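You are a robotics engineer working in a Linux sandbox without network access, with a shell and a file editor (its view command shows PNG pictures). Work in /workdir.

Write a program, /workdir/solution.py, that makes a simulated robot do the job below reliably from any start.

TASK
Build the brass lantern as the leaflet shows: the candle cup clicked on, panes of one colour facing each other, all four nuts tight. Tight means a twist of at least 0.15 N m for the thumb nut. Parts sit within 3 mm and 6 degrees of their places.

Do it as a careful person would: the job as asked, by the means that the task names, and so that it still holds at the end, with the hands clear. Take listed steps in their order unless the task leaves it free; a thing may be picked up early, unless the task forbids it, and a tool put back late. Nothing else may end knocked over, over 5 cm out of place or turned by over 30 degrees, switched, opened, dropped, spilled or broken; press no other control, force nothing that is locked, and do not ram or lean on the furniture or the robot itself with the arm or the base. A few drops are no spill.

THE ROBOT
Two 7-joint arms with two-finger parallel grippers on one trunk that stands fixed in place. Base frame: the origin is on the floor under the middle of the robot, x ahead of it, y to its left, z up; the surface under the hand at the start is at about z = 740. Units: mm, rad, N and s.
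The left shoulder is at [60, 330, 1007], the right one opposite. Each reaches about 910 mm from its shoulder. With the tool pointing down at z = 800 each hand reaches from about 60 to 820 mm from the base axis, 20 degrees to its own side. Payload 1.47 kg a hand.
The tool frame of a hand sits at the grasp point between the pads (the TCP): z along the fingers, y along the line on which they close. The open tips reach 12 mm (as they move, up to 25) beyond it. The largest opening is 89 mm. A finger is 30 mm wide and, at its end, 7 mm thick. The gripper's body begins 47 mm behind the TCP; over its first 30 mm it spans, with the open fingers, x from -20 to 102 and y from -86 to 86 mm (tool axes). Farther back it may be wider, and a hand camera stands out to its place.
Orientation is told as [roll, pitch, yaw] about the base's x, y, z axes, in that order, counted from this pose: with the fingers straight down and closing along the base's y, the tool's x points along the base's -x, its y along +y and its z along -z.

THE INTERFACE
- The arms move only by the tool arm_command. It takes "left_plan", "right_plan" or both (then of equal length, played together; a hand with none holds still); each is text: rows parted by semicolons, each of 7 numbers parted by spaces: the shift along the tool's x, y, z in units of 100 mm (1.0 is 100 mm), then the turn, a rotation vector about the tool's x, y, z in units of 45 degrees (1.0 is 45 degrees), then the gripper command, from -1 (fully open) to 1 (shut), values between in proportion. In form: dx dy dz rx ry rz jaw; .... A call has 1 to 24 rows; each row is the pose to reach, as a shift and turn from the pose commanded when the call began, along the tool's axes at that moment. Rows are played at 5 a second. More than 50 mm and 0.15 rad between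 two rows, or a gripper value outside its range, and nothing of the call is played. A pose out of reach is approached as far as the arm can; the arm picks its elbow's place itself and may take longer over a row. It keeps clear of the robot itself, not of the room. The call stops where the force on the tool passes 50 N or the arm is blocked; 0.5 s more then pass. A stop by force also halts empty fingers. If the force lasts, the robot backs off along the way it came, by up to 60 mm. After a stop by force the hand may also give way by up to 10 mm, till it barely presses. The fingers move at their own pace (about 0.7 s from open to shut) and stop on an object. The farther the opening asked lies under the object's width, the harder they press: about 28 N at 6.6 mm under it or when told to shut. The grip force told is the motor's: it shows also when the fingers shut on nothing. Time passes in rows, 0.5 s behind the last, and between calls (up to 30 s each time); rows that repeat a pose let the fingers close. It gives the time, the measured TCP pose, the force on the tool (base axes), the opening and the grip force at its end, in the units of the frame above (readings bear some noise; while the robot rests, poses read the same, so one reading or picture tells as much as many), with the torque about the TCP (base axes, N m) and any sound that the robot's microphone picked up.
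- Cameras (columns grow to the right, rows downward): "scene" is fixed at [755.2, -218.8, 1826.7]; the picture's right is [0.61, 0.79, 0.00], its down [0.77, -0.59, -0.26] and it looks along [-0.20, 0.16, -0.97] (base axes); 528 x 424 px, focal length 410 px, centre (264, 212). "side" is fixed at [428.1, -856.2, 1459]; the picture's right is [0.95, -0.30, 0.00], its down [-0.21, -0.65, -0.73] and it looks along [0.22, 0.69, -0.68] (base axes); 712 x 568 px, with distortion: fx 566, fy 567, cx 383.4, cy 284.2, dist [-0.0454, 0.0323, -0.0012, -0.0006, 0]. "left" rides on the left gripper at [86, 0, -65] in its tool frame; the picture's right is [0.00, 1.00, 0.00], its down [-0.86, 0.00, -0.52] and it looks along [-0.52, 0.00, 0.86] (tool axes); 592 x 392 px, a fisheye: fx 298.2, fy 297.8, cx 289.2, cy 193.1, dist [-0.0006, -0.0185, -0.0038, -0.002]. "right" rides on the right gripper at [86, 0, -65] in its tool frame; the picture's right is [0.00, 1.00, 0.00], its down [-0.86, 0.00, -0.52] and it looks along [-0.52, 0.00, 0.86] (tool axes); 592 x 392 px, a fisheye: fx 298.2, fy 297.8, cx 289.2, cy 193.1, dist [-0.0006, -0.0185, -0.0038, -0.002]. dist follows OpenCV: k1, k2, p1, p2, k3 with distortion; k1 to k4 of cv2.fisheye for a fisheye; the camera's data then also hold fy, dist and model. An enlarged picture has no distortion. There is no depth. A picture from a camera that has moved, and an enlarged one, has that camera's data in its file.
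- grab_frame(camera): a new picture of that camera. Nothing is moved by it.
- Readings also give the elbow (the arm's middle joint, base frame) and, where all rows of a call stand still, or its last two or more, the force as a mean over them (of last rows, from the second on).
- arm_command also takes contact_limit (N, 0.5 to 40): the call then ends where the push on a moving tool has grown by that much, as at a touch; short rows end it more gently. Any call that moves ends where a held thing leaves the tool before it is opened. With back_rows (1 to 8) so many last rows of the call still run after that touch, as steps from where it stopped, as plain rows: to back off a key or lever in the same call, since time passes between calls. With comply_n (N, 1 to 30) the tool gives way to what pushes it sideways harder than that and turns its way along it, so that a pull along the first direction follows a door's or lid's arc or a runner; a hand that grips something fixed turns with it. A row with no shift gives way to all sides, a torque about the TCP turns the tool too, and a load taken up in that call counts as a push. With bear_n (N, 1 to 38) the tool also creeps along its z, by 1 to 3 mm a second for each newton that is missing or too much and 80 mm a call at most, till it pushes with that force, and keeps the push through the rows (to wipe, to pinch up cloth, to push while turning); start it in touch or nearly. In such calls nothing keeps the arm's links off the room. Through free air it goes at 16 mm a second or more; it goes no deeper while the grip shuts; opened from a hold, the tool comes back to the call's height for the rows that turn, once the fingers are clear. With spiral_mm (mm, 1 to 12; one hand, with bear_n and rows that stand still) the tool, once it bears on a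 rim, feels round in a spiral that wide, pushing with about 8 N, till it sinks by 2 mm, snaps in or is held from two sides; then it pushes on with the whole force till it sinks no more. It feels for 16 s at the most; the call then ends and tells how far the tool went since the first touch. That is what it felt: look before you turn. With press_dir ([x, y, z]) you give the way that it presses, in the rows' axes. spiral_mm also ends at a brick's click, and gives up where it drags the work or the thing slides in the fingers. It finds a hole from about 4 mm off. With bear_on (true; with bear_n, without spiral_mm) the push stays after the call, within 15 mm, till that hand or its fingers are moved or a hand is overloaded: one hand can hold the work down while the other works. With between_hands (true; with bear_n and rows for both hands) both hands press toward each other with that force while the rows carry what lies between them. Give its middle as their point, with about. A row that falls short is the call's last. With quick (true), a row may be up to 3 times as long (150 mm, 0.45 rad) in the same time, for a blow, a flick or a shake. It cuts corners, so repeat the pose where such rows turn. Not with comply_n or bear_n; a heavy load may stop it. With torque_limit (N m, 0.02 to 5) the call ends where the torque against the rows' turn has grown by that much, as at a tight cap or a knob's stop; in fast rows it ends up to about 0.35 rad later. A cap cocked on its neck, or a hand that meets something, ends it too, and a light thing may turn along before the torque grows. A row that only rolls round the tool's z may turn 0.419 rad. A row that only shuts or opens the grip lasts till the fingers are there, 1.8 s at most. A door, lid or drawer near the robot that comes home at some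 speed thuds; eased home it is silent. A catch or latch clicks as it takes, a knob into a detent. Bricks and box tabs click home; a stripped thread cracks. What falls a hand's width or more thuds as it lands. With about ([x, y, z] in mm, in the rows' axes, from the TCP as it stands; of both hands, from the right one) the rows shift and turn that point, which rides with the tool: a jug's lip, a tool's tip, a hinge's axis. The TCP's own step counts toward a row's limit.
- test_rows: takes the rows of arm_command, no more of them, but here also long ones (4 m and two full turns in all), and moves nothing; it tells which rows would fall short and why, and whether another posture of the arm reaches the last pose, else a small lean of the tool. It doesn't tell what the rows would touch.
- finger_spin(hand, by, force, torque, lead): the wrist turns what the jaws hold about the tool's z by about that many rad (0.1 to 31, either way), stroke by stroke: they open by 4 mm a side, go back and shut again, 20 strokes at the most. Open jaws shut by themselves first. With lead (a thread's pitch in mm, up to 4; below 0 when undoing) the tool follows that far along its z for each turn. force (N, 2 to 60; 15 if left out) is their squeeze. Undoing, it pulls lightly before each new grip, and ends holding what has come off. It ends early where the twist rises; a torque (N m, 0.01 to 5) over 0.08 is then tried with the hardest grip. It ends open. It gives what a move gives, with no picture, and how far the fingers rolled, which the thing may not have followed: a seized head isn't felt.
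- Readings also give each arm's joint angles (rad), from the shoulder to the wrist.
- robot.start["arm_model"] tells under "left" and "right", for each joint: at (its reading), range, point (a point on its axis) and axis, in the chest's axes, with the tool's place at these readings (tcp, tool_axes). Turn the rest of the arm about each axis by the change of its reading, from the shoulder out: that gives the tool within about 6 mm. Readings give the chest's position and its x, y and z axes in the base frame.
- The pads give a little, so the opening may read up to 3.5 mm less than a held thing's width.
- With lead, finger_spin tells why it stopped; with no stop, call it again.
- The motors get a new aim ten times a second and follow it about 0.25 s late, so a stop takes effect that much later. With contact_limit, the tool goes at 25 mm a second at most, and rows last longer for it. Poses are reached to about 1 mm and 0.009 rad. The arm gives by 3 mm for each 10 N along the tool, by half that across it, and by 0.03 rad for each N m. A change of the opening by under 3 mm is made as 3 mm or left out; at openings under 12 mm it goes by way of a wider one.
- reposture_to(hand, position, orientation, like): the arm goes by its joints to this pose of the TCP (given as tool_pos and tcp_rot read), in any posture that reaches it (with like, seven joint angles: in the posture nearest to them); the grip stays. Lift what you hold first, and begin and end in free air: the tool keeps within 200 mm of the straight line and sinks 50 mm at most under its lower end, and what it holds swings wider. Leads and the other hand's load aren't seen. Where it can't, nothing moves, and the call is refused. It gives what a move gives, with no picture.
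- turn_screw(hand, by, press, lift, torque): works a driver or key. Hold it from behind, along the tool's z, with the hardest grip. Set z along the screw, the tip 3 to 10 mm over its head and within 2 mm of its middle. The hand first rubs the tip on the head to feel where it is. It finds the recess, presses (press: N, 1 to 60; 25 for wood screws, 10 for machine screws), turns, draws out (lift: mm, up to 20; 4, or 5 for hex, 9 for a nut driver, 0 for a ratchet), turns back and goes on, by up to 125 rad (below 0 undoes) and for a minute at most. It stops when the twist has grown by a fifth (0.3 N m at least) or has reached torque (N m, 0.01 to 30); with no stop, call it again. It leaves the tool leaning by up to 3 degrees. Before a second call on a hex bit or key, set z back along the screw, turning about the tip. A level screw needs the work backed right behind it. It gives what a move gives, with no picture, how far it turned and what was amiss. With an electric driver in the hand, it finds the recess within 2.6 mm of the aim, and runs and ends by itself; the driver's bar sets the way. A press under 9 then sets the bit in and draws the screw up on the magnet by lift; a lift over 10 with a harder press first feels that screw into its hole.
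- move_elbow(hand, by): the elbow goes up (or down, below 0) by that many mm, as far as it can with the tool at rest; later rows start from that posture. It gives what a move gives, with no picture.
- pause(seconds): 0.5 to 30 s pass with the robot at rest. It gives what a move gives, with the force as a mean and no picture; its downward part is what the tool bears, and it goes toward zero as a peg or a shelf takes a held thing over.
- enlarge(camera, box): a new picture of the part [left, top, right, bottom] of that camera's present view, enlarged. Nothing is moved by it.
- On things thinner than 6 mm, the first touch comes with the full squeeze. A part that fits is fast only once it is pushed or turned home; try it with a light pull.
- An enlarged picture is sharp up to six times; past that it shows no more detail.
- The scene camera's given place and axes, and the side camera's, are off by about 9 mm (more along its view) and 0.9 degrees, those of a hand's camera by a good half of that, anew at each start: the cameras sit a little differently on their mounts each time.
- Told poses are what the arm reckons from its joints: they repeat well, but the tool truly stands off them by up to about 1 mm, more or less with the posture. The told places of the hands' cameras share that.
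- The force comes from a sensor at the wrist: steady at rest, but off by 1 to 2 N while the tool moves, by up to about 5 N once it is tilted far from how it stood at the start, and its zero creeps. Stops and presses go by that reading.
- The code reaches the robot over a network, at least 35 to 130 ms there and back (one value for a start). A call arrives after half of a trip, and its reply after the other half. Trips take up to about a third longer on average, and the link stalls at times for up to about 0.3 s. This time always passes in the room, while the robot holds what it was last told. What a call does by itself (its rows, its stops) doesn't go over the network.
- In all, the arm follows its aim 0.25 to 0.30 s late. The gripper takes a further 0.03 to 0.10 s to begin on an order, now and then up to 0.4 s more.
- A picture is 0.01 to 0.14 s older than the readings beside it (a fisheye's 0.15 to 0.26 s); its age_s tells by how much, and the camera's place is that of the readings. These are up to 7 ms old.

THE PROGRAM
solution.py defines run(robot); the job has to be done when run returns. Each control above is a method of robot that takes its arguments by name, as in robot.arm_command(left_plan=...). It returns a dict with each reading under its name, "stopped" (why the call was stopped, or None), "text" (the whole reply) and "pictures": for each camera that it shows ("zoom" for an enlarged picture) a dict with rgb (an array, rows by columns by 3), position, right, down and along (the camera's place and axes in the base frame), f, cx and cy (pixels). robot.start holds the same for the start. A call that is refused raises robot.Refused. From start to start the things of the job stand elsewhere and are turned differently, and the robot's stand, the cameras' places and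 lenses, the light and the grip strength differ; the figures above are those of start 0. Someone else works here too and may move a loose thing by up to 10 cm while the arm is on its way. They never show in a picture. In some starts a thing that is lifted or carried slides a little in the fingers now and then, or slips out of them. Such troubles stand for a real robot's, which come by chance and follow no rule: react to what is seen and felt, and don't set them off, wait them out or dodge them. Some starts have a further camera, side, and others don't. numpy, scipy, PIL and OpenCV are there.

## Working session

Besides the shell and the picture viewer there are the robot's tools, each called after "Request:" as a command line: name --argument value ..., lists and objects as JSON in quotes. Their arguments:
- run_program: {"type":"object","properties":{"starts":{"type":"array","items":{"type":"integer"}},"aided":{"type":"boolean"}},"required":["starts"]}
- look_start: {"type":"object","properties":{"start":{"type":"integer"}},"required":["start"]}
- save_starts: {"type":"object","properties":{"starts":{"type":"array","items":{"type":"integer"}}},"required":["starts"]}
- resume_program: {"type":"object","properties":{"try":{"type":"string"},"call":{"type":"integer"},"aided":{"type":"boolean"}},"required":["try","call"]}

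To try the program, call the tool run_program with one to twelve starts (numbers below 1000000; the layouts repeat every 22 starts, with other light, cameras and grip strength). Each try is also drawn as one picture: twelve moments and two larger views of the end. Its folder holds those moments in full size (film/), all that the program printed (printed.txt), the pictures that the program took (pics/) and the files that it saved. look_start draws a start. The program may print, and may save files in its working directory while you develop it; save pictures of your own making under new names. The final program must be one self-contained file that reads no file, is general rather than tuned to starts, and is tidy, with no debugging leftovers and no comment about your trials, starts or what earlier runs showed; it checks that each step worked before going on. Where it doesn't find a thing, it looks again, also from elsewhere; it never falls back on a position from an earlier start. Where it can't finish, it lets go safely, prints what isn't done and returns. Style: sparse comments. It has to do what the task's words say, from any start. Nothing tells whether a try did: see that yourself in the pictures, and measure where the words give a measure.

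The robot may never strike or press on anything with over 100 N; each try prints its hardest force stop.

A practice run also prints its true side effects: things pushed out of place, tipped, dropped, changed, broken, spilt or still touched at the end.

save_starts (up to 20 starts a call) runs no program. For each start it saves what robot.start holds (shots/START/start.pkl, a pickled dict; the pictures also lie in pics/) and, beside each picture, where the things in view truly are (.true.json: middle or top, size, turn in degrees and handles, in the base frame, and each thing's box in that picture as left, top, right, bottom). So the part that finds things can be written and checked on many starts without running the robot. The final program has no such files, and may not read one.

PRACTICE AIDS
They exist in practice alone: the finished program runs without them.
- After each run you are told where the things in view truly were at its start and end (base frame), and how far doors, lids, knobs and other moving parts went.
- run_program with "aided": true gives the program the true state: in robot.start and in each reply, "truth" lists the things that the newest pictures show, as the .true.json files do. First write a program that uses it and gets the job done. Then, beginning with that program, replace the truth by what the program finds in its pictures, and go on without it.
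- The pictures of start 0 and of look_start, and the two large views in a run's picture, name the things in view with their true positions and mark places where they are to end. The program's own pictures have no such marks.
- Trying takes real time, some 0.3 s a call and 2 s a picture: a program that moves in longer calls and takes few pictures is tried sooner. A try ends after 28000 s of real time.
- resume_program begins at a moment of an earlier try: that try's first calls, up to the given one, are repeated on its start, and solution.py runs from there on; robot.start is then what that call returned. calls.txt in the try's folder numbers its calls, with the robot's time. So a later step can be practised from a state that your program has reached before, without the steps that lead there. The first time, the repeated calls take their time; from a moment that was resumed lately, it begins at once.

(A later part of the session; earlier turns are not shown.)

```bash
cd /workdir; cat src/f_find.py
```

```text
# ---------------------------------------------------------------- finding things

# How each kind can rest: (tilt, the turn about the vertical after which it looks the same), in degrees.
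RESTS = {
    "foot": [(0, 90)], "lantern": [(0, 360)], "roof": [(0, 90)],
    "candle": [(0, 0), (90, 360)], "post": [(0, 90), (90, 180)],
    "panel": [(0, 180), (90, 180)], "pane": [(0, 180), (90, 180)],
    "cup": [(0, 0), (180, 0), (90, 360), (107.9, 360)], "nut": [(0, 0), (180, 0), (67.4, 360), (90, 360), (143.6, 360)],
}
ROUND, SHEETS, TRAYS = ("cup", "candle", "nut"), ("panel", "pane"), ("board", "rack")
WORK_AREA = np.array([(440, -720), (900, 580)], float)


class Part:
    """A loose part is propped if it leans on others. One in the lantern has a seat, in the foot's frame,
    and stands by rise over it; the cup and the nuts are home only once they are fast."""

    def __init__(self, kind, colour, pose=np.eye(4), shape=None):
        self.kind, self.colour, self.pose, self.shape = kind, colour, pose, shape or SHAPES[kind]
        self.score, self.propped, self.seat, self.rise, self.fast = 0.0, False, None, 0.0, False

    def at(self, pose):
        return Part(self.kind, self.colour, pose, self.shape)

    @property
    def middle(self):
        return apply(self.pose, self.shape.middle)

    @property
    def corners(self):
        return apply(self.pose, self.shape.corners)

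    @property
    def feet(self):
        """The corners that it can rest on."""
        return apply(self.pose, self.shape.feet)

    @property
    def home(self):
        return self.seat is not None and self.rise == 0 and (self.fast or self.kind not in ("cup", "nut"))

    @property
    def flipped(self):
        return self.pose @ frame(self.shape.middle) @ turn(X, np.pi) @ frame(-self.shape.middle)

    @property
    def gripped(self):
        """The pose once the fingers have shut: a sheet that leans in its slot straightens."""
        leans = self.kind in SHEETS and self.pose[2, 2] > 0.985 and not self.propped
        return upright(self.pose, 7) if leans else self.pose

    @property
    def twins(self):
        """The poses that describe the part equally well; sheets and posts have no top end of their own."""
        return [T for T in (self.pose, self.flipped) if T[2, 2] > -0.5] if self.kind in (*SHEETS, "post") else [self.pose]

    def distance(self, points):
        return self.shape.distance(apply(inv(self.pose), points))

    def tint(self, views, others):
        """The share of the part's rim that has its colour in the views."""
        shares = []
        for view in views:
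            points = Edges(view, self.shape, self.pose, [(part.shape, part.pose) for part in others]).points
            if len(points) > 5:
                rgb = lookup(view.image(0), view.project(points + 2.5 * unit(self.middle - points)))
                shares += list(colours(rgb, view.table)[self.colour])
        return np.mean(shares or [0])

    def spill(self, views, others):
        """The share of a band round the part's outline that has its colour too, other parts aside."""
        shares = []
        for view in views:
            gap = cv2.distanceTransform(1 - view.silhouette(self.shape, self.pose).astype(np.uint8), cv2.DIST_L2, 5)
            band = abs(gap * norm(view.eye - self.middle) / view.focal[0] - 2.5) < 1.5
            for other in others:
                if other.colour == self.colour and norm(other.middle - self.middle) < other.shape.radius + 60:
                    band &= ~view.silhouette(other.shape, other.pose)
            shares += list(colours(view.image(0)[band], view.table)[self.colour])
        return np.mean(shares or [0])

    def fit(self, views, others, spread, pivot=None):
        """A fit to the views; spread is along and about the pivot's axes, upright ones if none is given."""
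        if pivot is None:
            pivot = frame(self.middle) @ turn(Z, heading(self.pose[:3, 0]))
        spread = np.array(spread, float)
        if self.kind in ROUND:
            spread[3:][abs(self.pose[:3, 2] @ pivot[:3, :3]) > 0.9] = 0
        hiding = [(part.shape, part.pose) for part in others if part is not self]
        return Fit(self.shape, self.pose, views, hiding, spread, pivot)


def resting(part, tilt, yaw):
    """The pose that has the part's middle over the origin and its lowest point at height 0."""
    T = turn(Z, yaw * DEG) @ turn(X, tilt * DEG) @ shift(*-part.shape.middle)
    return shift(z=-apply(T, part.shape.feet)[:, 2].min()) @ T


def rests(part):
    if part.kind in TRAYS:
        return [resting(part, 0, yaw) for yaw in range(-20, 21, 2)]
    step = min(400 / part.shape.radius, 24)
    return [resting(part, tilt, yaw) for tilt, period in RESTS[part.kind] for yaw in np.arange(0, period or 1, step)]


def table_colour(views):
    grid = np.mgrid[500:820:8, -600:500:8, TABLE:TABLE + 1].reshape(3, -1).T
    pixels = [view.project(grid) for view in views]
    seen = np.vstack([lookup(view.image(0), p[view.inside(p)]) for view, p in zip(views, pixels)])
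    seen = seen[np.argsort((seen[:, 0] + 8) / (seen[:, 1] + 8))]
    return np.median(seen[len(seen) // 20:len(seen) // 3], 0)


def colours(rgb, table):
    """Which pixels have which colour, judged against the table's own."""
    r, g, b = np.moveaxis(np.log((rgb + 8) / (table + 8)), -1, 0)
    warm, red = r - b, r - g
    return {
        "brass": (warm > 1.08) & (red < 0.27 + 0.22 * warm) & (red > 0.12 + 0.17 * warm),
        "orange": (warm > 0.8) & (red > 0.3 + 0.21 * warm) & (r > -0.05),
        "dark": (warm > 0.5) & (red > 0.2 + 0.27 * warm) & (r < -0.1),
        "white": (warm > 0.25) & (warm < 0.68) & (red < 0.08 + 0.5 * warm) & (r > 0.1),
        "blue": (warm < 0.55) & (red > 0.09 + 0.5 * warm),
        "wood": (warm > 0.68) & (warm < 1.08) & (red < 0.2 + 0.3 * warm),
        "table": (abs(warm) < 0.17) & (abs(red - 0.5 * warm) < 0.07),
    }


class Survey:
    """For each point of a grid over the table, the share of the views that show each colour there."""
    STEP, RISE = 3, 6

    def __init__(self, views, area):
        self.views = views
        (x0, y0), (x1, y1) = area
        self.grid = np.moveaxis(np.mgrid[x0:x1:self.STEP, y0:y1:self.STEP], 0, -1)
        self.layers, self.labels = {}, []
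        for view in views:
            masks = colours(view.image(0), view.table)
            self.names = list(masks)
            label = np.select(list(masks.values()), range(2, len(masks) + 2), 1).astype(np.uint8)
            label[~view.inside(np.moveaxis(np.indices(label.shape)[::-1], 0, -1))] = 0
            label[view.silhouette(*view.fingers[0])] = 0
            self.labels.append(label)

    def level(self, z):
        return max(round((z - TABLE - 2) / self.RISE), 0)

    def share(self, colour, level):
        if level not in self.layers:
            points = np.dstack([self.grid, np.full(self.grid.shape[:2], TABLE + 2 + level * self.RISE)])
            seen = np.array([cv2.remap(label, view.project(points).astype(np.float32), None, cv2.INTER_NEAREST)
                             for view, label in zip(self.views, self.labels)])
            count = np.float32(0.7) + (seen > 0).sum(0, np.float32)
            self.layers[level] = {name: (seen == i + 2).sum(0, np.float32) / count for i, name in enumerate(self.names)}
        return self.layers[level][colour]

    def covered(self, parts, margin):
        """The cells of the grid that lie under or near the parts."""
        mask = np.zeros(self.grid.shape[:2], np.uint8)
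        for part in parts:
            mask |= self.cells(part.corners)
        return cv2.distanceTransform(1 - mask, cv2.DIST_L2, 5) <= margin / self.STEP

    def table_outline(self):
        """The corners of the table, as far as the views show it."""
        top = cv2.morphologyEx((self.share("table", 0) > 0.5).astype(np.uint8), cv2.MORPH_OPEN, np.ones((5, 5), np.uint8))
        return cv2.convexHull(self.grid[top > 0].astype(np.float32))[:, 0]

    def cells(self, outline):
        mask = np.zeros(self.grid.shape[:2], np.uint8)
        cells = np.round((outline[:, :2] - self.grid[0, 0]) / self.STEP).astype(np.int32)
        return cv2.fillConvexPoly(mask, cv2.convexHull(cells[:, ::-1].copy()), 1)

    def table_top(self, outline, parts):
        """Places on the table, and how far each is from its edge and from things that are no part of the job."""
        top = (self.share("table", 0) > 0.3) | self.covered(parts, 30)
        top = cv2.morphologyEx(top.astype(np.uint8), cv2.MORPH_CLOSE, np.ones((9, 9), np.uint8))
        margins = cv2.distanceTransform(np.pad(top * self.cells(outline), 1), cv2.DIST_L2, 5)[1:-1:2, 1:-1:2] * self.STEP
        places = self.grid[::2, ::2][margins > 0]
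        return np.c_[places, np.full(len(places), TABLE)], margins[margins > 0]

    def match(self, shape, shares, pose):
        """How well the colour fills the part's outline, and stops there, at each place of the grid."""
        points = apply(pose, shape.points[np.linspace(0, len(shape.points) - 1, 61).astype(int)])
        outward = points - apply(pose, shape.middle)
        total = 0
        for weight, probes in ((1, points - 2.5 * unit(outward)), (-0.7, points + 7 * unit(outward * [1, 1, 0]))):
            for probe in probes:
                cells = -np.round(probe[:2] / self.STEP).astype(int)
                total = total + weight * np.roll(shares(self.level(probe[2])), cells, (0, 1))
        return total / len(points)

    def find(self, sample, count, known, outline):
        """Sightings of parts like the sample that are not among the known ones, till so many are sure."""
        poses = [shift(z=TABLE if sample.kind in TRAYS else TABLE + 5) @ pose for pose in rests(sample)]
        free = ~self.covered([part for part in known if part.colour == sample.colour], 5)
        shares = lru_cache(lambda level: self.share(sample.colour, level) * free)
        matches = np.array([self.match(sample.shape, shares, pose) for pose in poses])
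        best = matches.max(0) * free * self.cells(outline) * np.interp(self.grid[..., 0], (810, 920), (1, 0.4))
        found = []
        for _ in range(count + 12):
            cell = np.unravel_index(best.argmax(), best.shape)
            if best[cell] < 0.06 or sum(part.score > 0.38 + 0.5 * best[cell] for part in found) >= count:
                break
            near = norm(self.grid - self.grid[cell], axis=2)
            scores, places = matches[:, near < 10], self.grid[near < 10]
            guesses = [sample.at(shift(*places[scores[i].argmax()]) @ poses[i])
                       for i in np.argsort(-scores.max(1))[:None if sample.kind in ROUND else 4]]
            part = self.confirm(guesses, known + found)
            if part:
                part.score += 0.5 * best[cell]
                found.append(part)
                best[self.covered([part], 6)] = 0
            best[near < 18] = 0
        return sorted(found, key=lambda part: -part.score)

    def unexplained(self, colour, known):
        """The shares of a colour at all levels, leaving out what the known parts show or hide."""
        rest = copy(self)
        rest.layers, rest.labels = {}, [label.copy() for label in self.labels]
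        for (view, label), part in product(zip(self.views, rest.labels), known):
            if part.kind not in TRAYS:
                label[view.silhouette(part.shape, part.pose) & ((label != self.names.index(colour) + 2) | (part.colour == colour))] = 0
        return np.dstack([rest.share(colour, level) for level in range(self.level(TABLE + 230))])

    def tumbled(self, sample, hints, known, outline):
        """Parts like the sample in any pose, as when one leans on others; hints are parts found at rest."""
        volume, spacing = self.unexplained(sample.colour, known), np.array([self.STEP, self.STEP, self.RISE])
        origin, shape = np.r_[self.grid[0, 0], TABLE + 2], sample.shape
        points = shape.points[np.linspace(0, len(shape.points) - 1, 61).astype(int)] - shape.middle
        probes = np.vstack([points - 2.5 * unit(points), points + 7 * unit(points)])

        def match(places, turns):
            at = places[:, None] + probes @ turns.transpose(0, 2, 1)
            shares = map_coordinates(volume, np.moveaxis((at - origin) / spacing, -1, 0), order=1, mode="nearest")
            return shares @ np.repeat((1, -0.7), 61) / 61 - 0.03 * np.maximum(TABLE - 1 - at[:, :61, 2].min(1), 0)

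        peaks = gaussian_filter(np.maximum(volume - 0.4, 0), shape.radius / 4 / spacing) * self.cells(outline)[..., None]
        guesses = [hint.pose for hint in hints]
        for _ in range(4):
            place = origin + spacing * np.unravel_index(peaks.argmax(), peaks.shape)
            peaks[norm(self.grid - place[:2], axis=2) < shape.radius + 10] = 0
            if len(self.showing(place)) > 2:
                guesses += [T @ shift(*-shape.middle) for T in swarm(match, place, shape.radius)]
        found, lean = [], min(250 / shape.radius, 8)
        for guess in map(sample.at, guesses):
            views = self.showing(guess.middle)
            fit = guess.fit(views, known, (3, 3, 3, lean, lean, lean), guess.pose @ frame(shape.middle))
            part = sample.at(fit.search(2.5, 600).refine((2.5, 1.5, 1)).pose)
            part.score = fit.score + 0.5 * match(part.middle[None], part.pose[None, :3, :3])[0] - 0.06
            part.score, part.propped = part.score - 0.03 * max(sunk(part, known) - 2.5, 0), True
            if fit.score > 0.25 and len(views) > 2:
                found.append(part)
        return found

    def showing(self, point, within=np.inf):
        """The nearest views that have the point in them."""
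        views = [view for view in self.views if view.inside(view.project(point), 15) and norm(view.eye - point) < within]
        return sorted(views, key=lambda view: norm(view.eye - point))[:5]

    def confirm(self, guesses, known):
        guesses = [guess for guess in guesses if not any(overlap(guess, part) for part in known)]
        if not guesses:
            return None
        part = likeliest(guesses, self.showing(guesses[0].middle), known, (2.5, 1.5, 1))
        return part if part.score > 0.2 else None


def swarm(match, place, radius, groups=8, size=300):
    """Well matching poses near a place; the groups narrow down apart, so that look-alike poses survive."""
    turns = Rotation.from_quat(RANDOM.normal(size=(groups * size, 4)))
    places = place + RANDOM.normal(size=(groups * size, 3)) * radius / 5
    for width in np.geomspace(radius / 6, 0.6, 14):
        order = np.argsort(-match(places, turns.as_matrix()).reshape(groups, size))
        parents = np.repeat(order[:, :size // 30] + size * np.arange(groups)[:, None], 30)
        noise = RANDOM.normal(size=(len(parents), 6)) * width
        noise[::30] = 0
        places, turns = places[parents] + noise[:, :3], Rotation.from_rotvec(noise[:, 3:] * 2 / radius) * turns[parents]
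    return [frame(p, R) for p, R in zip(places[::size], turns.as_matrix()[::size])]


def ground(points, known):
    """The height of the table, or of the board or rack on it, under each point."""
    level = np.array(points) * [1, 1, 0] + [0, 0, TABLE + 4]
    height = np.full(len(level), TABLE)
    for tray in known:
        if tray.kind in TRAYS:
            size = tray.shape.corners.max(0)[:2]
            height[(abs(apply(inv(tray.pose), level)[:, :2]) < size).all(1)] = BOARD
    return height


def sunk(part, known):
    return (ground(part.feet, known) - part.feet[:, 2]).max() if part.kind not in TRAYS else 0


def likeliest(guesses, views, known, reaches):
    """Sets each guess on the ground and fits it; one that lies across an edge may lean."""
    fits = []
    for guess in guesses:
        heights = ground(guess.feet, known) if guess.kind not in TRAYS else np.array([TABLE])
        across = np.ptp(heights) > 0
        if not across or abs(sunk(guess, known)) > 2.5:
            guess.pose = shift(z=heights.mean() - guess.feet[:, 2].min()) @ guess.pose
        lean = 220 / guess.shape.radius if across else 2.5 if guess.kind in SHEETS else 1
        turned = min(200 / guess.shape.radius, 8)
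        fits.append(guess.fit(views, known, (3, 3, 3 if across else 1, lean, lean, turned)))
    parts, unmoved = [], copy(fits[0])
    ranked = sorted((fit.search(reaches[0], 400) for fit in fits), key=lambda fit: -fit.score)
    best_by_tilt = {round(fit.first[2, 2], 1): fit for fit in ranked[::-1]}
    for fit in dict.fromkeys([unmoved, *ranked[:4], *best_by_tilt.values()]):
        part = guesses[0].at(fit.refine(reaches).pose)
        if part.kind in TRAYS:
            part.pose = shift(*part.pose[:2, 3], TABLE) @ turn(Z, heading(part.pose[:3, 0]))
        free = not any(overlap(part, other) for other in known)
        part.score = free * (fit.score - 0.03 * max(abs(sunk(part, known)) - 2.5, 0))
        parts.append(part)
    return max(parts, key=lambda part: part.score)


def any_way_up(sample, place, views, known):
    """The best fit of a small round part near a place, whichever way it points."""
    def free_fit(pose, spread):
        return sample.at(pose).fit(views, known, np.repeat(spread, 3), pose @ frame(sample.shape.middle))

    poses = [frame(place) @ turn(Z, yaw) @ turn(X, tilt) @ frame(-sample.shape.middle) for tilt in np.arange(0, 181, 20) * DEG
             for yaw in np.linspace(0, 2 * np.pi, int(1 + 15 * np.sin(tilt)), endpoint=False)]
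    fits = sorted((free_fit(pose, (3, 5)).search(2.5, 500) for pose in poses), key=lambda fit: -fit.score)
    fits = [free_fit(fit.pose, (2, 4)).search(1.2).refine() for fit in fits[:6]]
    part = sample.at(max(fits, key=lambda fit: fit.score).pose)
    part.propped = True
    return part


def overlap(a, b):
    if b.kind == "board" and a.kind in ("nut", "cup"):
        return norm(apply(inv(b.pose), a.middle)[:2] - RING) < 16
    if norm(a.middle - b.middle) > a.shape.radius + b.shape.radius or (a.kind in TRAYS) != (b.kind in TRAYS):
        return False
    points = a.middle + 0.7 * (apply(a.pose, a.shape.points[::5]) - a.middle)
    return (b.distance(points) < (-1 if b.kind == "foot" else 1)).mean() > 0.15


STOCK = {("board", "wood"): 1, ("rack", "wood"): 1, ("foot", "brass"): 1, ("roof", "brass"): 1, ("post", "dark"): 4,
         ("candle", "white"): 1, ("pane", "blue"): 2, ("pane", "orange"): 2, ("panel", "brass"): 4,
         ("cup", "brass"): 1, ("nut", "brass"): 4}
LOOKALIKES = ("cup", "nut")
```

```bash
cd /workdir; cat src/g_plan.py
```

```text
# ---------------------------------------------------------------- planning

# A way to grip a part: the place between the fingers, with z towards the wrist and y the closing direction; the
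# width there; the turns about z and y; how far the fingertips reach past the place, and stand aside of it; a cost.
Hold = namedtuple("Hold", "place width step pitches reaches asides cost")
Grasp = namedtuple("Grasp", "pose width opening")
ANY = (*range(-160, 161, 10), -5, 5)
ON_END = turn(X, np.pi / 2)
ON_FACE = [turn(X, side * np.pi / 2) @ shift(z=1.5) for side in (1, -1)]


def sheet_holds(height, depth):
    """By the faces at the top, by the faces at an end, and with the pads' corners across the edges where it lies flat."""
    return ([Hold(shift(z=height - depth), 3, 180, ANY, (depth, depth - 6), (0, 7, -7), 0)]
            + [Hold(shift(x, 0, height - depth), 3, 180, (0, 10, -10, 20, -20), (depth, depth - 6), (0,), 0.25) for x in (-13, 13)]
            + [Hold(shift(x, 0, height / 2), 3, 180, range(0, 360, 15), (4,), (0,), 0.6) for x in (-34, 34)]
            + [Hold(shift(x, 0, height / 2) @ face, height, 180, (20, -20, 32, -32), (0,), (15, -15), 0.5 + abs(x) / 100)
               for x in (-35, -22, 0, 22, 35) for face in ON_FACE])


HOLDS = {
    "cup": [Hold(shift(z=19), 27, 15, ANY, (7, 4), (0, 7, -7), 0),
            Hold(shift(z=5), 38, 15, range(0, 360, 15), (6, 2), (0, 7, -7), 0.8)],
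    "candle": [Hold(shift(z=46), 21, 15, ANY, (12, 7, 3), (0, 7, -7), 0),
               *(Hold(shift(z=z), 21, 15, range(0, 360, 15), (7, 3), (0, 7, -7), 1) for z in (12, 28))],
    "post": [Hold(shift(z=96), 18, 90, ANY, (14, 7, 2), (0, 7, -7), 0),
             *(Hold(shift(z=z), 18, 90, range(0, 360, 15), (6, 0), (0, 7, -7), 1) for z in (55, 75))],
    "panel": sheet_holds(36, 9), "pane": sheet_holds(72, 12),
    "roof": [Hold(shift(z=58), 24, 15, (0, 5, -5, 10, -10, 20, -20), (9,), (0,), 0)],
    "nut": [Hold(shift(z=18), 24.8, 15, ANY, (9, 6, 3), (0, 3.5, -3.5, 7, -7), 0),
            Hold(shift(z=16.5) @ ON_END, 33, 180, range(0, 360, 10), (7, 4), (0, 7, -7), 1)],
}


@lru_cache(maxsize=None)
def grasps(kind):
    """Tool poses in the part's own frame, with the widths, openings and costs that go with them."""
    poses, facts = [], []
    for hold in HOLDS[kind]:
        arounds = np.array([hold.place @ tool_pose((0, 0, 0), angle * DEG) for angle in range(0, 360, hold.step)])
        for pitch, reach, aside in product(hold.pitches, hold.reaches, hold.asides):
            turned = arounds @ turn(Y, pitch * DEG) @ shift(aside, 0, reach - tip_depth(hold.width))
            fits = gripper_shape(round(hold.width + 2)).distance(apply(inv(turned[0]), SHAPES[kind].points)).min() > 0
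            if fits and (abs(pitch) >= 30 or not aside or hold.cost):
                for room, cramped in ((30, 0), (16, 0.2), (8, 0.45)) if hold.width < 5 else ((16, 0), (8, 0.25)):
                    cost = hold.cost + 0.03 * (hold.reaches[0] - reach) + 0.015 * abs(aside) + cramped
                    poses.append(turned)
                    facts += [(hold.width, round(max(hold.width + room, 13)), cost)] * len(turned)
    return np.vstack(poses), *np.array(facts).T


def released(width, opening):
    return round(min(opening, width + 16))


def alike(kind, pose):
    """The poses in which the part is just as well placed."""
    step = 15 if kind in ROUND else 180 if kind in SHEETS else 90
    return [pose @ turn(Z, angle * DEG) for angle in range(0, 360, step)]


def clearance(shape, pose, parts):
    """Roughly the gap between a shape and the parts; the ground may come a little nearer."""
    points = apply(pose, shape.hull)
    gap = points[:, 2].min() - TABLE + 1.5
    for part in parts:
        near = points[norm(points - part.middle, axis=1) < part.shape.radius + 30]
        if len(near) and near[:, 2].min() < part.corners[:, 2].max() + 40:
            theirs = apply(inv(pose) @ part.pose, part.shape.hull)
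            gap = min(gap, min(part.distance(near).min(), shape.distance(theirs).min()) + 1.5 * (part.kind in TRAYS))
    return gap


def forearm_room(hand, pose, parts):
    """Roughly the gap between the forearm and the parts, less a margin because the arm picks its elbow's place itself."""
    wrist, out, forearm = hand.limb(pose)
    points = wrist + np.array(list(product(range(0, 241, 40), (-40, 0, 40)))) @ (-forearm, np.cross(out, pose[:3, 2]))
    near = [part for part in parts if norm(points - part.middle, axis=1).min() < part.shape.radius + 115]
    return min([cdist(points, apply(part.pose, part.shape.hull)).min() for part in near] + [115]) - 80


def approach_room(opening, pose, parts):
    """The least gap that the open gripper has on its way in."""
    room = np.inf
    for back in np.linspace(0, HOVER, 5):
        if room > 1.5:
            room = min(room, clearance(gripper_shape(round(opening)), pose @ shift(z=-back), parts))
    return room


def lowest(poses, widths):
    """The height of the gripper's lowest point at each pose."""
    heights = np.zeros(len(poses))
    for width in np.unique(widths):
        corners = gripper_shape(round(width)).corners
        heights[widths == width] = (poses[widths == width, 2, :3] @ corners[ConvexHull(corners).vertices].T).min(1)
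    return heights + poses[:, 2, 3]


def plan(hand, part, targets, rises, parts, allowed=None, extra=0.0, tries=0):
    """The easiest (cost, grasp, target) that takes the part to one of the targets, or None.

    rises: the heights over the target at which the hand has to be able to hold it.
    allowed tells which grasps may be used, extra is each target's own cost.
    After failed tries it asks for more room and adds a random cost, so as to go another way."""
    held, others, targets = hand.load is part, [other for other in parts if other is not part], np.array(targets)
    poses, widths, openings, costs = (np.array([v]) for v in (*hand.grasp, 0.0)) if held else grasps(part.kind)
    picks = part.gripped @ poses
    usable = allowed(poses) if allowed else np.ones(len(poses), bool)
    if not held:
        usable &= (abs(picks[:, 2, 1]) < 0.8) & (lowest(picks, widths) > ground(part.corners, parts).min() + 1)
        costs = costs + np.maximum.reduce([hand.strain(T) for T in (picks, picks @ shift(z=-HOVER), shift(z=LIFT) @ picks)])
    index = np.flatnonzero(usable & np.isfinite(costs))
    totals = np.full((len(targets), len(index)), np.inf)
    floors = ground(targets[:, :3, 3], parts)
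    for batch in np.array_split(np.arange(len(targets)), totals.size // 40000 + 1):
        places = targets[batch, None] @ poses[index]
        k, j = np.nonzero((abs(places[..., 2, 1]) < 0.2) & (places[..., 2, 2] < -0.15))
        strains = np.maximum.reduce([hand.strain(shift(z=rise) @ places[k, j]) for rise in (0, *rises)])
        totals[batch[k], j] = np.where(lowest(places[k, j], widths[index[j]]) > floors[batch[k]] + 1, strains, np.inf)
    totals += costs[index] + np.reshape(extra, (-1, 1)) + 0.15 * tries * RANDOM.random(len(index))

    @lru_cache(maxsize=None)
    def room_to_pick(i):
        room = 10 if held else approach_room(openings[i], picks[i], parts)
        if held or room < 2.5:
            return room
        skimming = max(1.7 - 0.2 * tries, 0) * (part.kind in SHEETS and widths[i] > 5)
        return min(room, clearance(gripper_shape(round(widths[i])), picks[i], others) + 1 - skimming)

    @lru_cache(maxsize=None)
    def hidden(i):
        eye = (picks[i] @ shift(z=-HOVER) @ LENS)[:3, 3]
        points = apply(part.pose, part.shape.points[::len(part.shape.points) // 40])
        return np.any([other.shape.hides(*(apply(inv(other.pose), p) for p in (eye, points))) for other in others
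                       if norm(other.middle - part.middle) < 200] + [np.zeros(len(points))], 0).mean()

    @lru_cache(maxsize=None)
    def arm_room_to_pick(i):
        return 35 if held else forearm_room(hand, picks[i], others)

    best, checks = None, 0
    for flat in np.argsort(totals, axis=None):
        k, j = np.unravel_index(flat, totals.shape)
        i = index[j]
        if not totals[k, j] < (best[0] if best else np.inf) or checks + room_to_pick.cache_info().currsize > 900:
            break
        arm, shape = arm_room_to_pick(i), gripper_shape(released(widths[i], openings[i]))
        if arm > -2 * tries:
            arm, checks = min(arm, forearm_room(hand, targets[k] @ poses[i], others)), checks + 0.2
        room = room_to_pick(i) if arm > -2 * tries else 0
        for rise in (0, 25):
            if room >= 2.5:
                room, checks = min(room, clearance(shape, shift(z=rise) @ targets[k] @ poses[i], others)), checks + 1
        if room >= 2.5:
            cost = totals[k, j] + 0.1 * (1 + tries) * max(5 - room, 0) + 1.5 * max(hidden(i) - 0.3, 0) * (not held)
            cost += (35 - arm) / 50
            if not best or cost < best[0]:
                best = cost, Grasp(poses[i], widths[i], round(openings[i])), targets[k]
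    return best


def pushes(hands, part, parts, bold):
    """The level pushes (hand, first pose, step, strain) for which the shut fingers and the part have room.

    Along the rack's lanes its holders only guide the part; a bold push counts on that anywhere, also at the lantern."""
    others, fingers = [other for other in parts if other is not part], gripper_shape(0)
    points = apply(part.pose, part.shape.hull) - part.middle
    axis = heading(part.pose[:3, 0 if part.kind in SHEETS else 2])
    upstanding = [other for other in others if other.kind not in TRAYS]
    light = [other for other in upstanding if other.kind != "foot" and other.seat is None]
    ways = [(rot(Z * (axis + angle * DEG)) @ X, light if bold else others) for angle in np.arange(0, 360, 22.5)]
    ways += [(sign * rack.pose[:3, 1], upstanding) for rack in others for sign in (1, -1)
             if rack.kind == "rack" and ground(part.corners, [rack]).max() > TABLE]
    lantern = [other for other in others if other.kind == "foot" and norm(other.middle - part.middle) < 190]
    ways += [(sign * edge, others) for foot in lantern for edge in foot.pose[:3, :2].T for sign in (1, -1)]
    leans = [(hand, 25 * DEG * unit(np.cross(pointing, Z))) for hand in hands
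             for pointing in (-Z, part.middle - hand.shoulder, *(foot.middle - part.middle for foot in lantern))]
    for way, obstacles in ways:
        way = unit(way * [1, 1, 0])
        snug = min(clearance(part.shape, shift(z=1) @ part.pose, obstacles), 1) - 1.5
        steps = list(takewhile(lambda step: clearance(part.shape, frame(step + Z) @ part.pose, obstacles) > snug,
                               np.outer(np.arange(10, 241, 10), way)))[1::2]
        lane = points[abs(points @ np.cross(Z, way)) < 16]
        rear = (lane @ way).min()
        for (hand, lean), quarter, depth in product(leans, range(4), (-10, -3, 1)) if steps else ():
            tips = part.middle + (rear - (21, 14)[quarter % 2]) * way
            tips[2] = max(tips[2] + lane[lane @ way < rear + 4, 2].min() + depth, ground([tips], parts)[0] - 1)
            first = tool_pose(tips, heading(way) + quarter * np.pi / 2, lean) @ shift(z=-tip_depth(0))
            first = shift(z=tips[2] - apply(first, fingers.corners)[:, 2].min()) @ first
            if (np.isfinite(hand.strain(first)) and forearm_room(hand, first, others) > 0
                    and clearance(fingers, shift(z=2.5) @ first, parts) > 2.5):
                for step in takewhile(lambda step: clearance(fingers, frame(step + 2.5 * Z) @ first, others) > 2.5, steps):
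                    yield hand, first, step, hand.strain(first) + hand.strain(frame(step) @ first) + 0.2 * max(depth, -4)


def meetings(giver, taker, site):
    """Tool poses for a hand that holds a sheet, which turn one of its long edges to the other hand; the best first."""
    part, poses, offers = giver.load, [], []
    places = np.array([(site[0] + x, site[1] + y, TABLE + z) for x in (0, 60, 120) for y in range(-180, 181, 45)
                       for z in range(90, 251, 40)])
    for flip in (np.eye(4), inv(part.pose) @ part.flipped):
        grasp = inv(flip) @ giver.grasp.pose
        up, across = unit(Z - grasp[:3, 2]), unit(-Z - grasp[:3, 2]) * giver.side
        for yaw, tilt in product((0, 20, -20), (0, 10, -10)) if abs(grasp[2, 2]) < 0.9 else ():
            R = rot(Z * yaw * DEG) @ rot(X * tilt * DEG) @ np.array([np.cross(across, up), across, up])
            sheets = np.array([frame(place, R) @ frame(-part.shape.middle) for place in places])
            poses.append(sheets @ grasp)
            offers.append([sheets @ tool_pose(2.5 * part.shape.middle, swing) for swing in (0, np.pi)])
    if not poses:
        return []
    costs = giver.strain(np.array(poses)) + taker.strain(np.array(offers)).min(1)
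    costs += (places[:, 2] - TABLE) / 150 + np.maximum(170 - norm(places[:, :2] - site, axis=1), 0) / 60
    return np.vstack(poses)[np.argsort(costs, axis=None)[:np.isfinite(costs).sum()]]


def viewpoint(at, swing, raised, distance=320):
    """The tool pose whose camera looks at a place on the table."""
    T = tool_pose((0, 0, 0), swing * DEG) @ turn(Y, raised * DEG)
    camera = T @ LENS
    return frame(np.array([*at[:2], TABLE]) - distance * camera[:3, 2] - camera[:3, 3], T[:3, :3])


def lookouts(hand, foot):
    """Tool poses on the hand's own side from which its camera sees the lantern and what is held over it."""
    scene = apply(foot, [(x, y, z) for x, y in 1.3 * RODS for z in (0, 230)])
    found = []
    for around, roll, aside, up in product(range(70, 121, 10), range(-90, 91, 15), (-25, 0, 25), (0, 12)):
        back = rot(Z * hand.side * around * DEG) @ rot(-Y * 36 * DEG)
        camera = frame(foot[:3, 3] + 130 * Z + 420 * back[:, 0], back @ np.array([Y, -Z, -X]).T)
        T = camera @ turn(Z, roll * DEG) @ turn(Y, aside * DEG) @ turn(X, -up * DEG) @ inv(LENS)
        view = hand.outlook(T)
        pixels = view.project(scene)
        if view.inside(pixels, 5).all() and pixels[:, 1].max() < 280 and norm((T - foot)[:2, 3]) > 260:
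            found.append(T)
    return np.array(found)


HOVER, LIFT = 55, 35
VIEWPOINTS = {
    "right": [((640, -300), -100, 10), ((660, -480), -20, 22), ((690, -330), 0, 35), ((640, -380), 90, 10),
              ((660, -140), 30, 28), ((650, -30), -60, 15)],
    "left": [((640, 280), 100, 10), ((660, 380), 10, 22), ((690, 250), 0, 35), ((640, 280), -90, 10),
             ((660, 60), -30, 28)],
}
```

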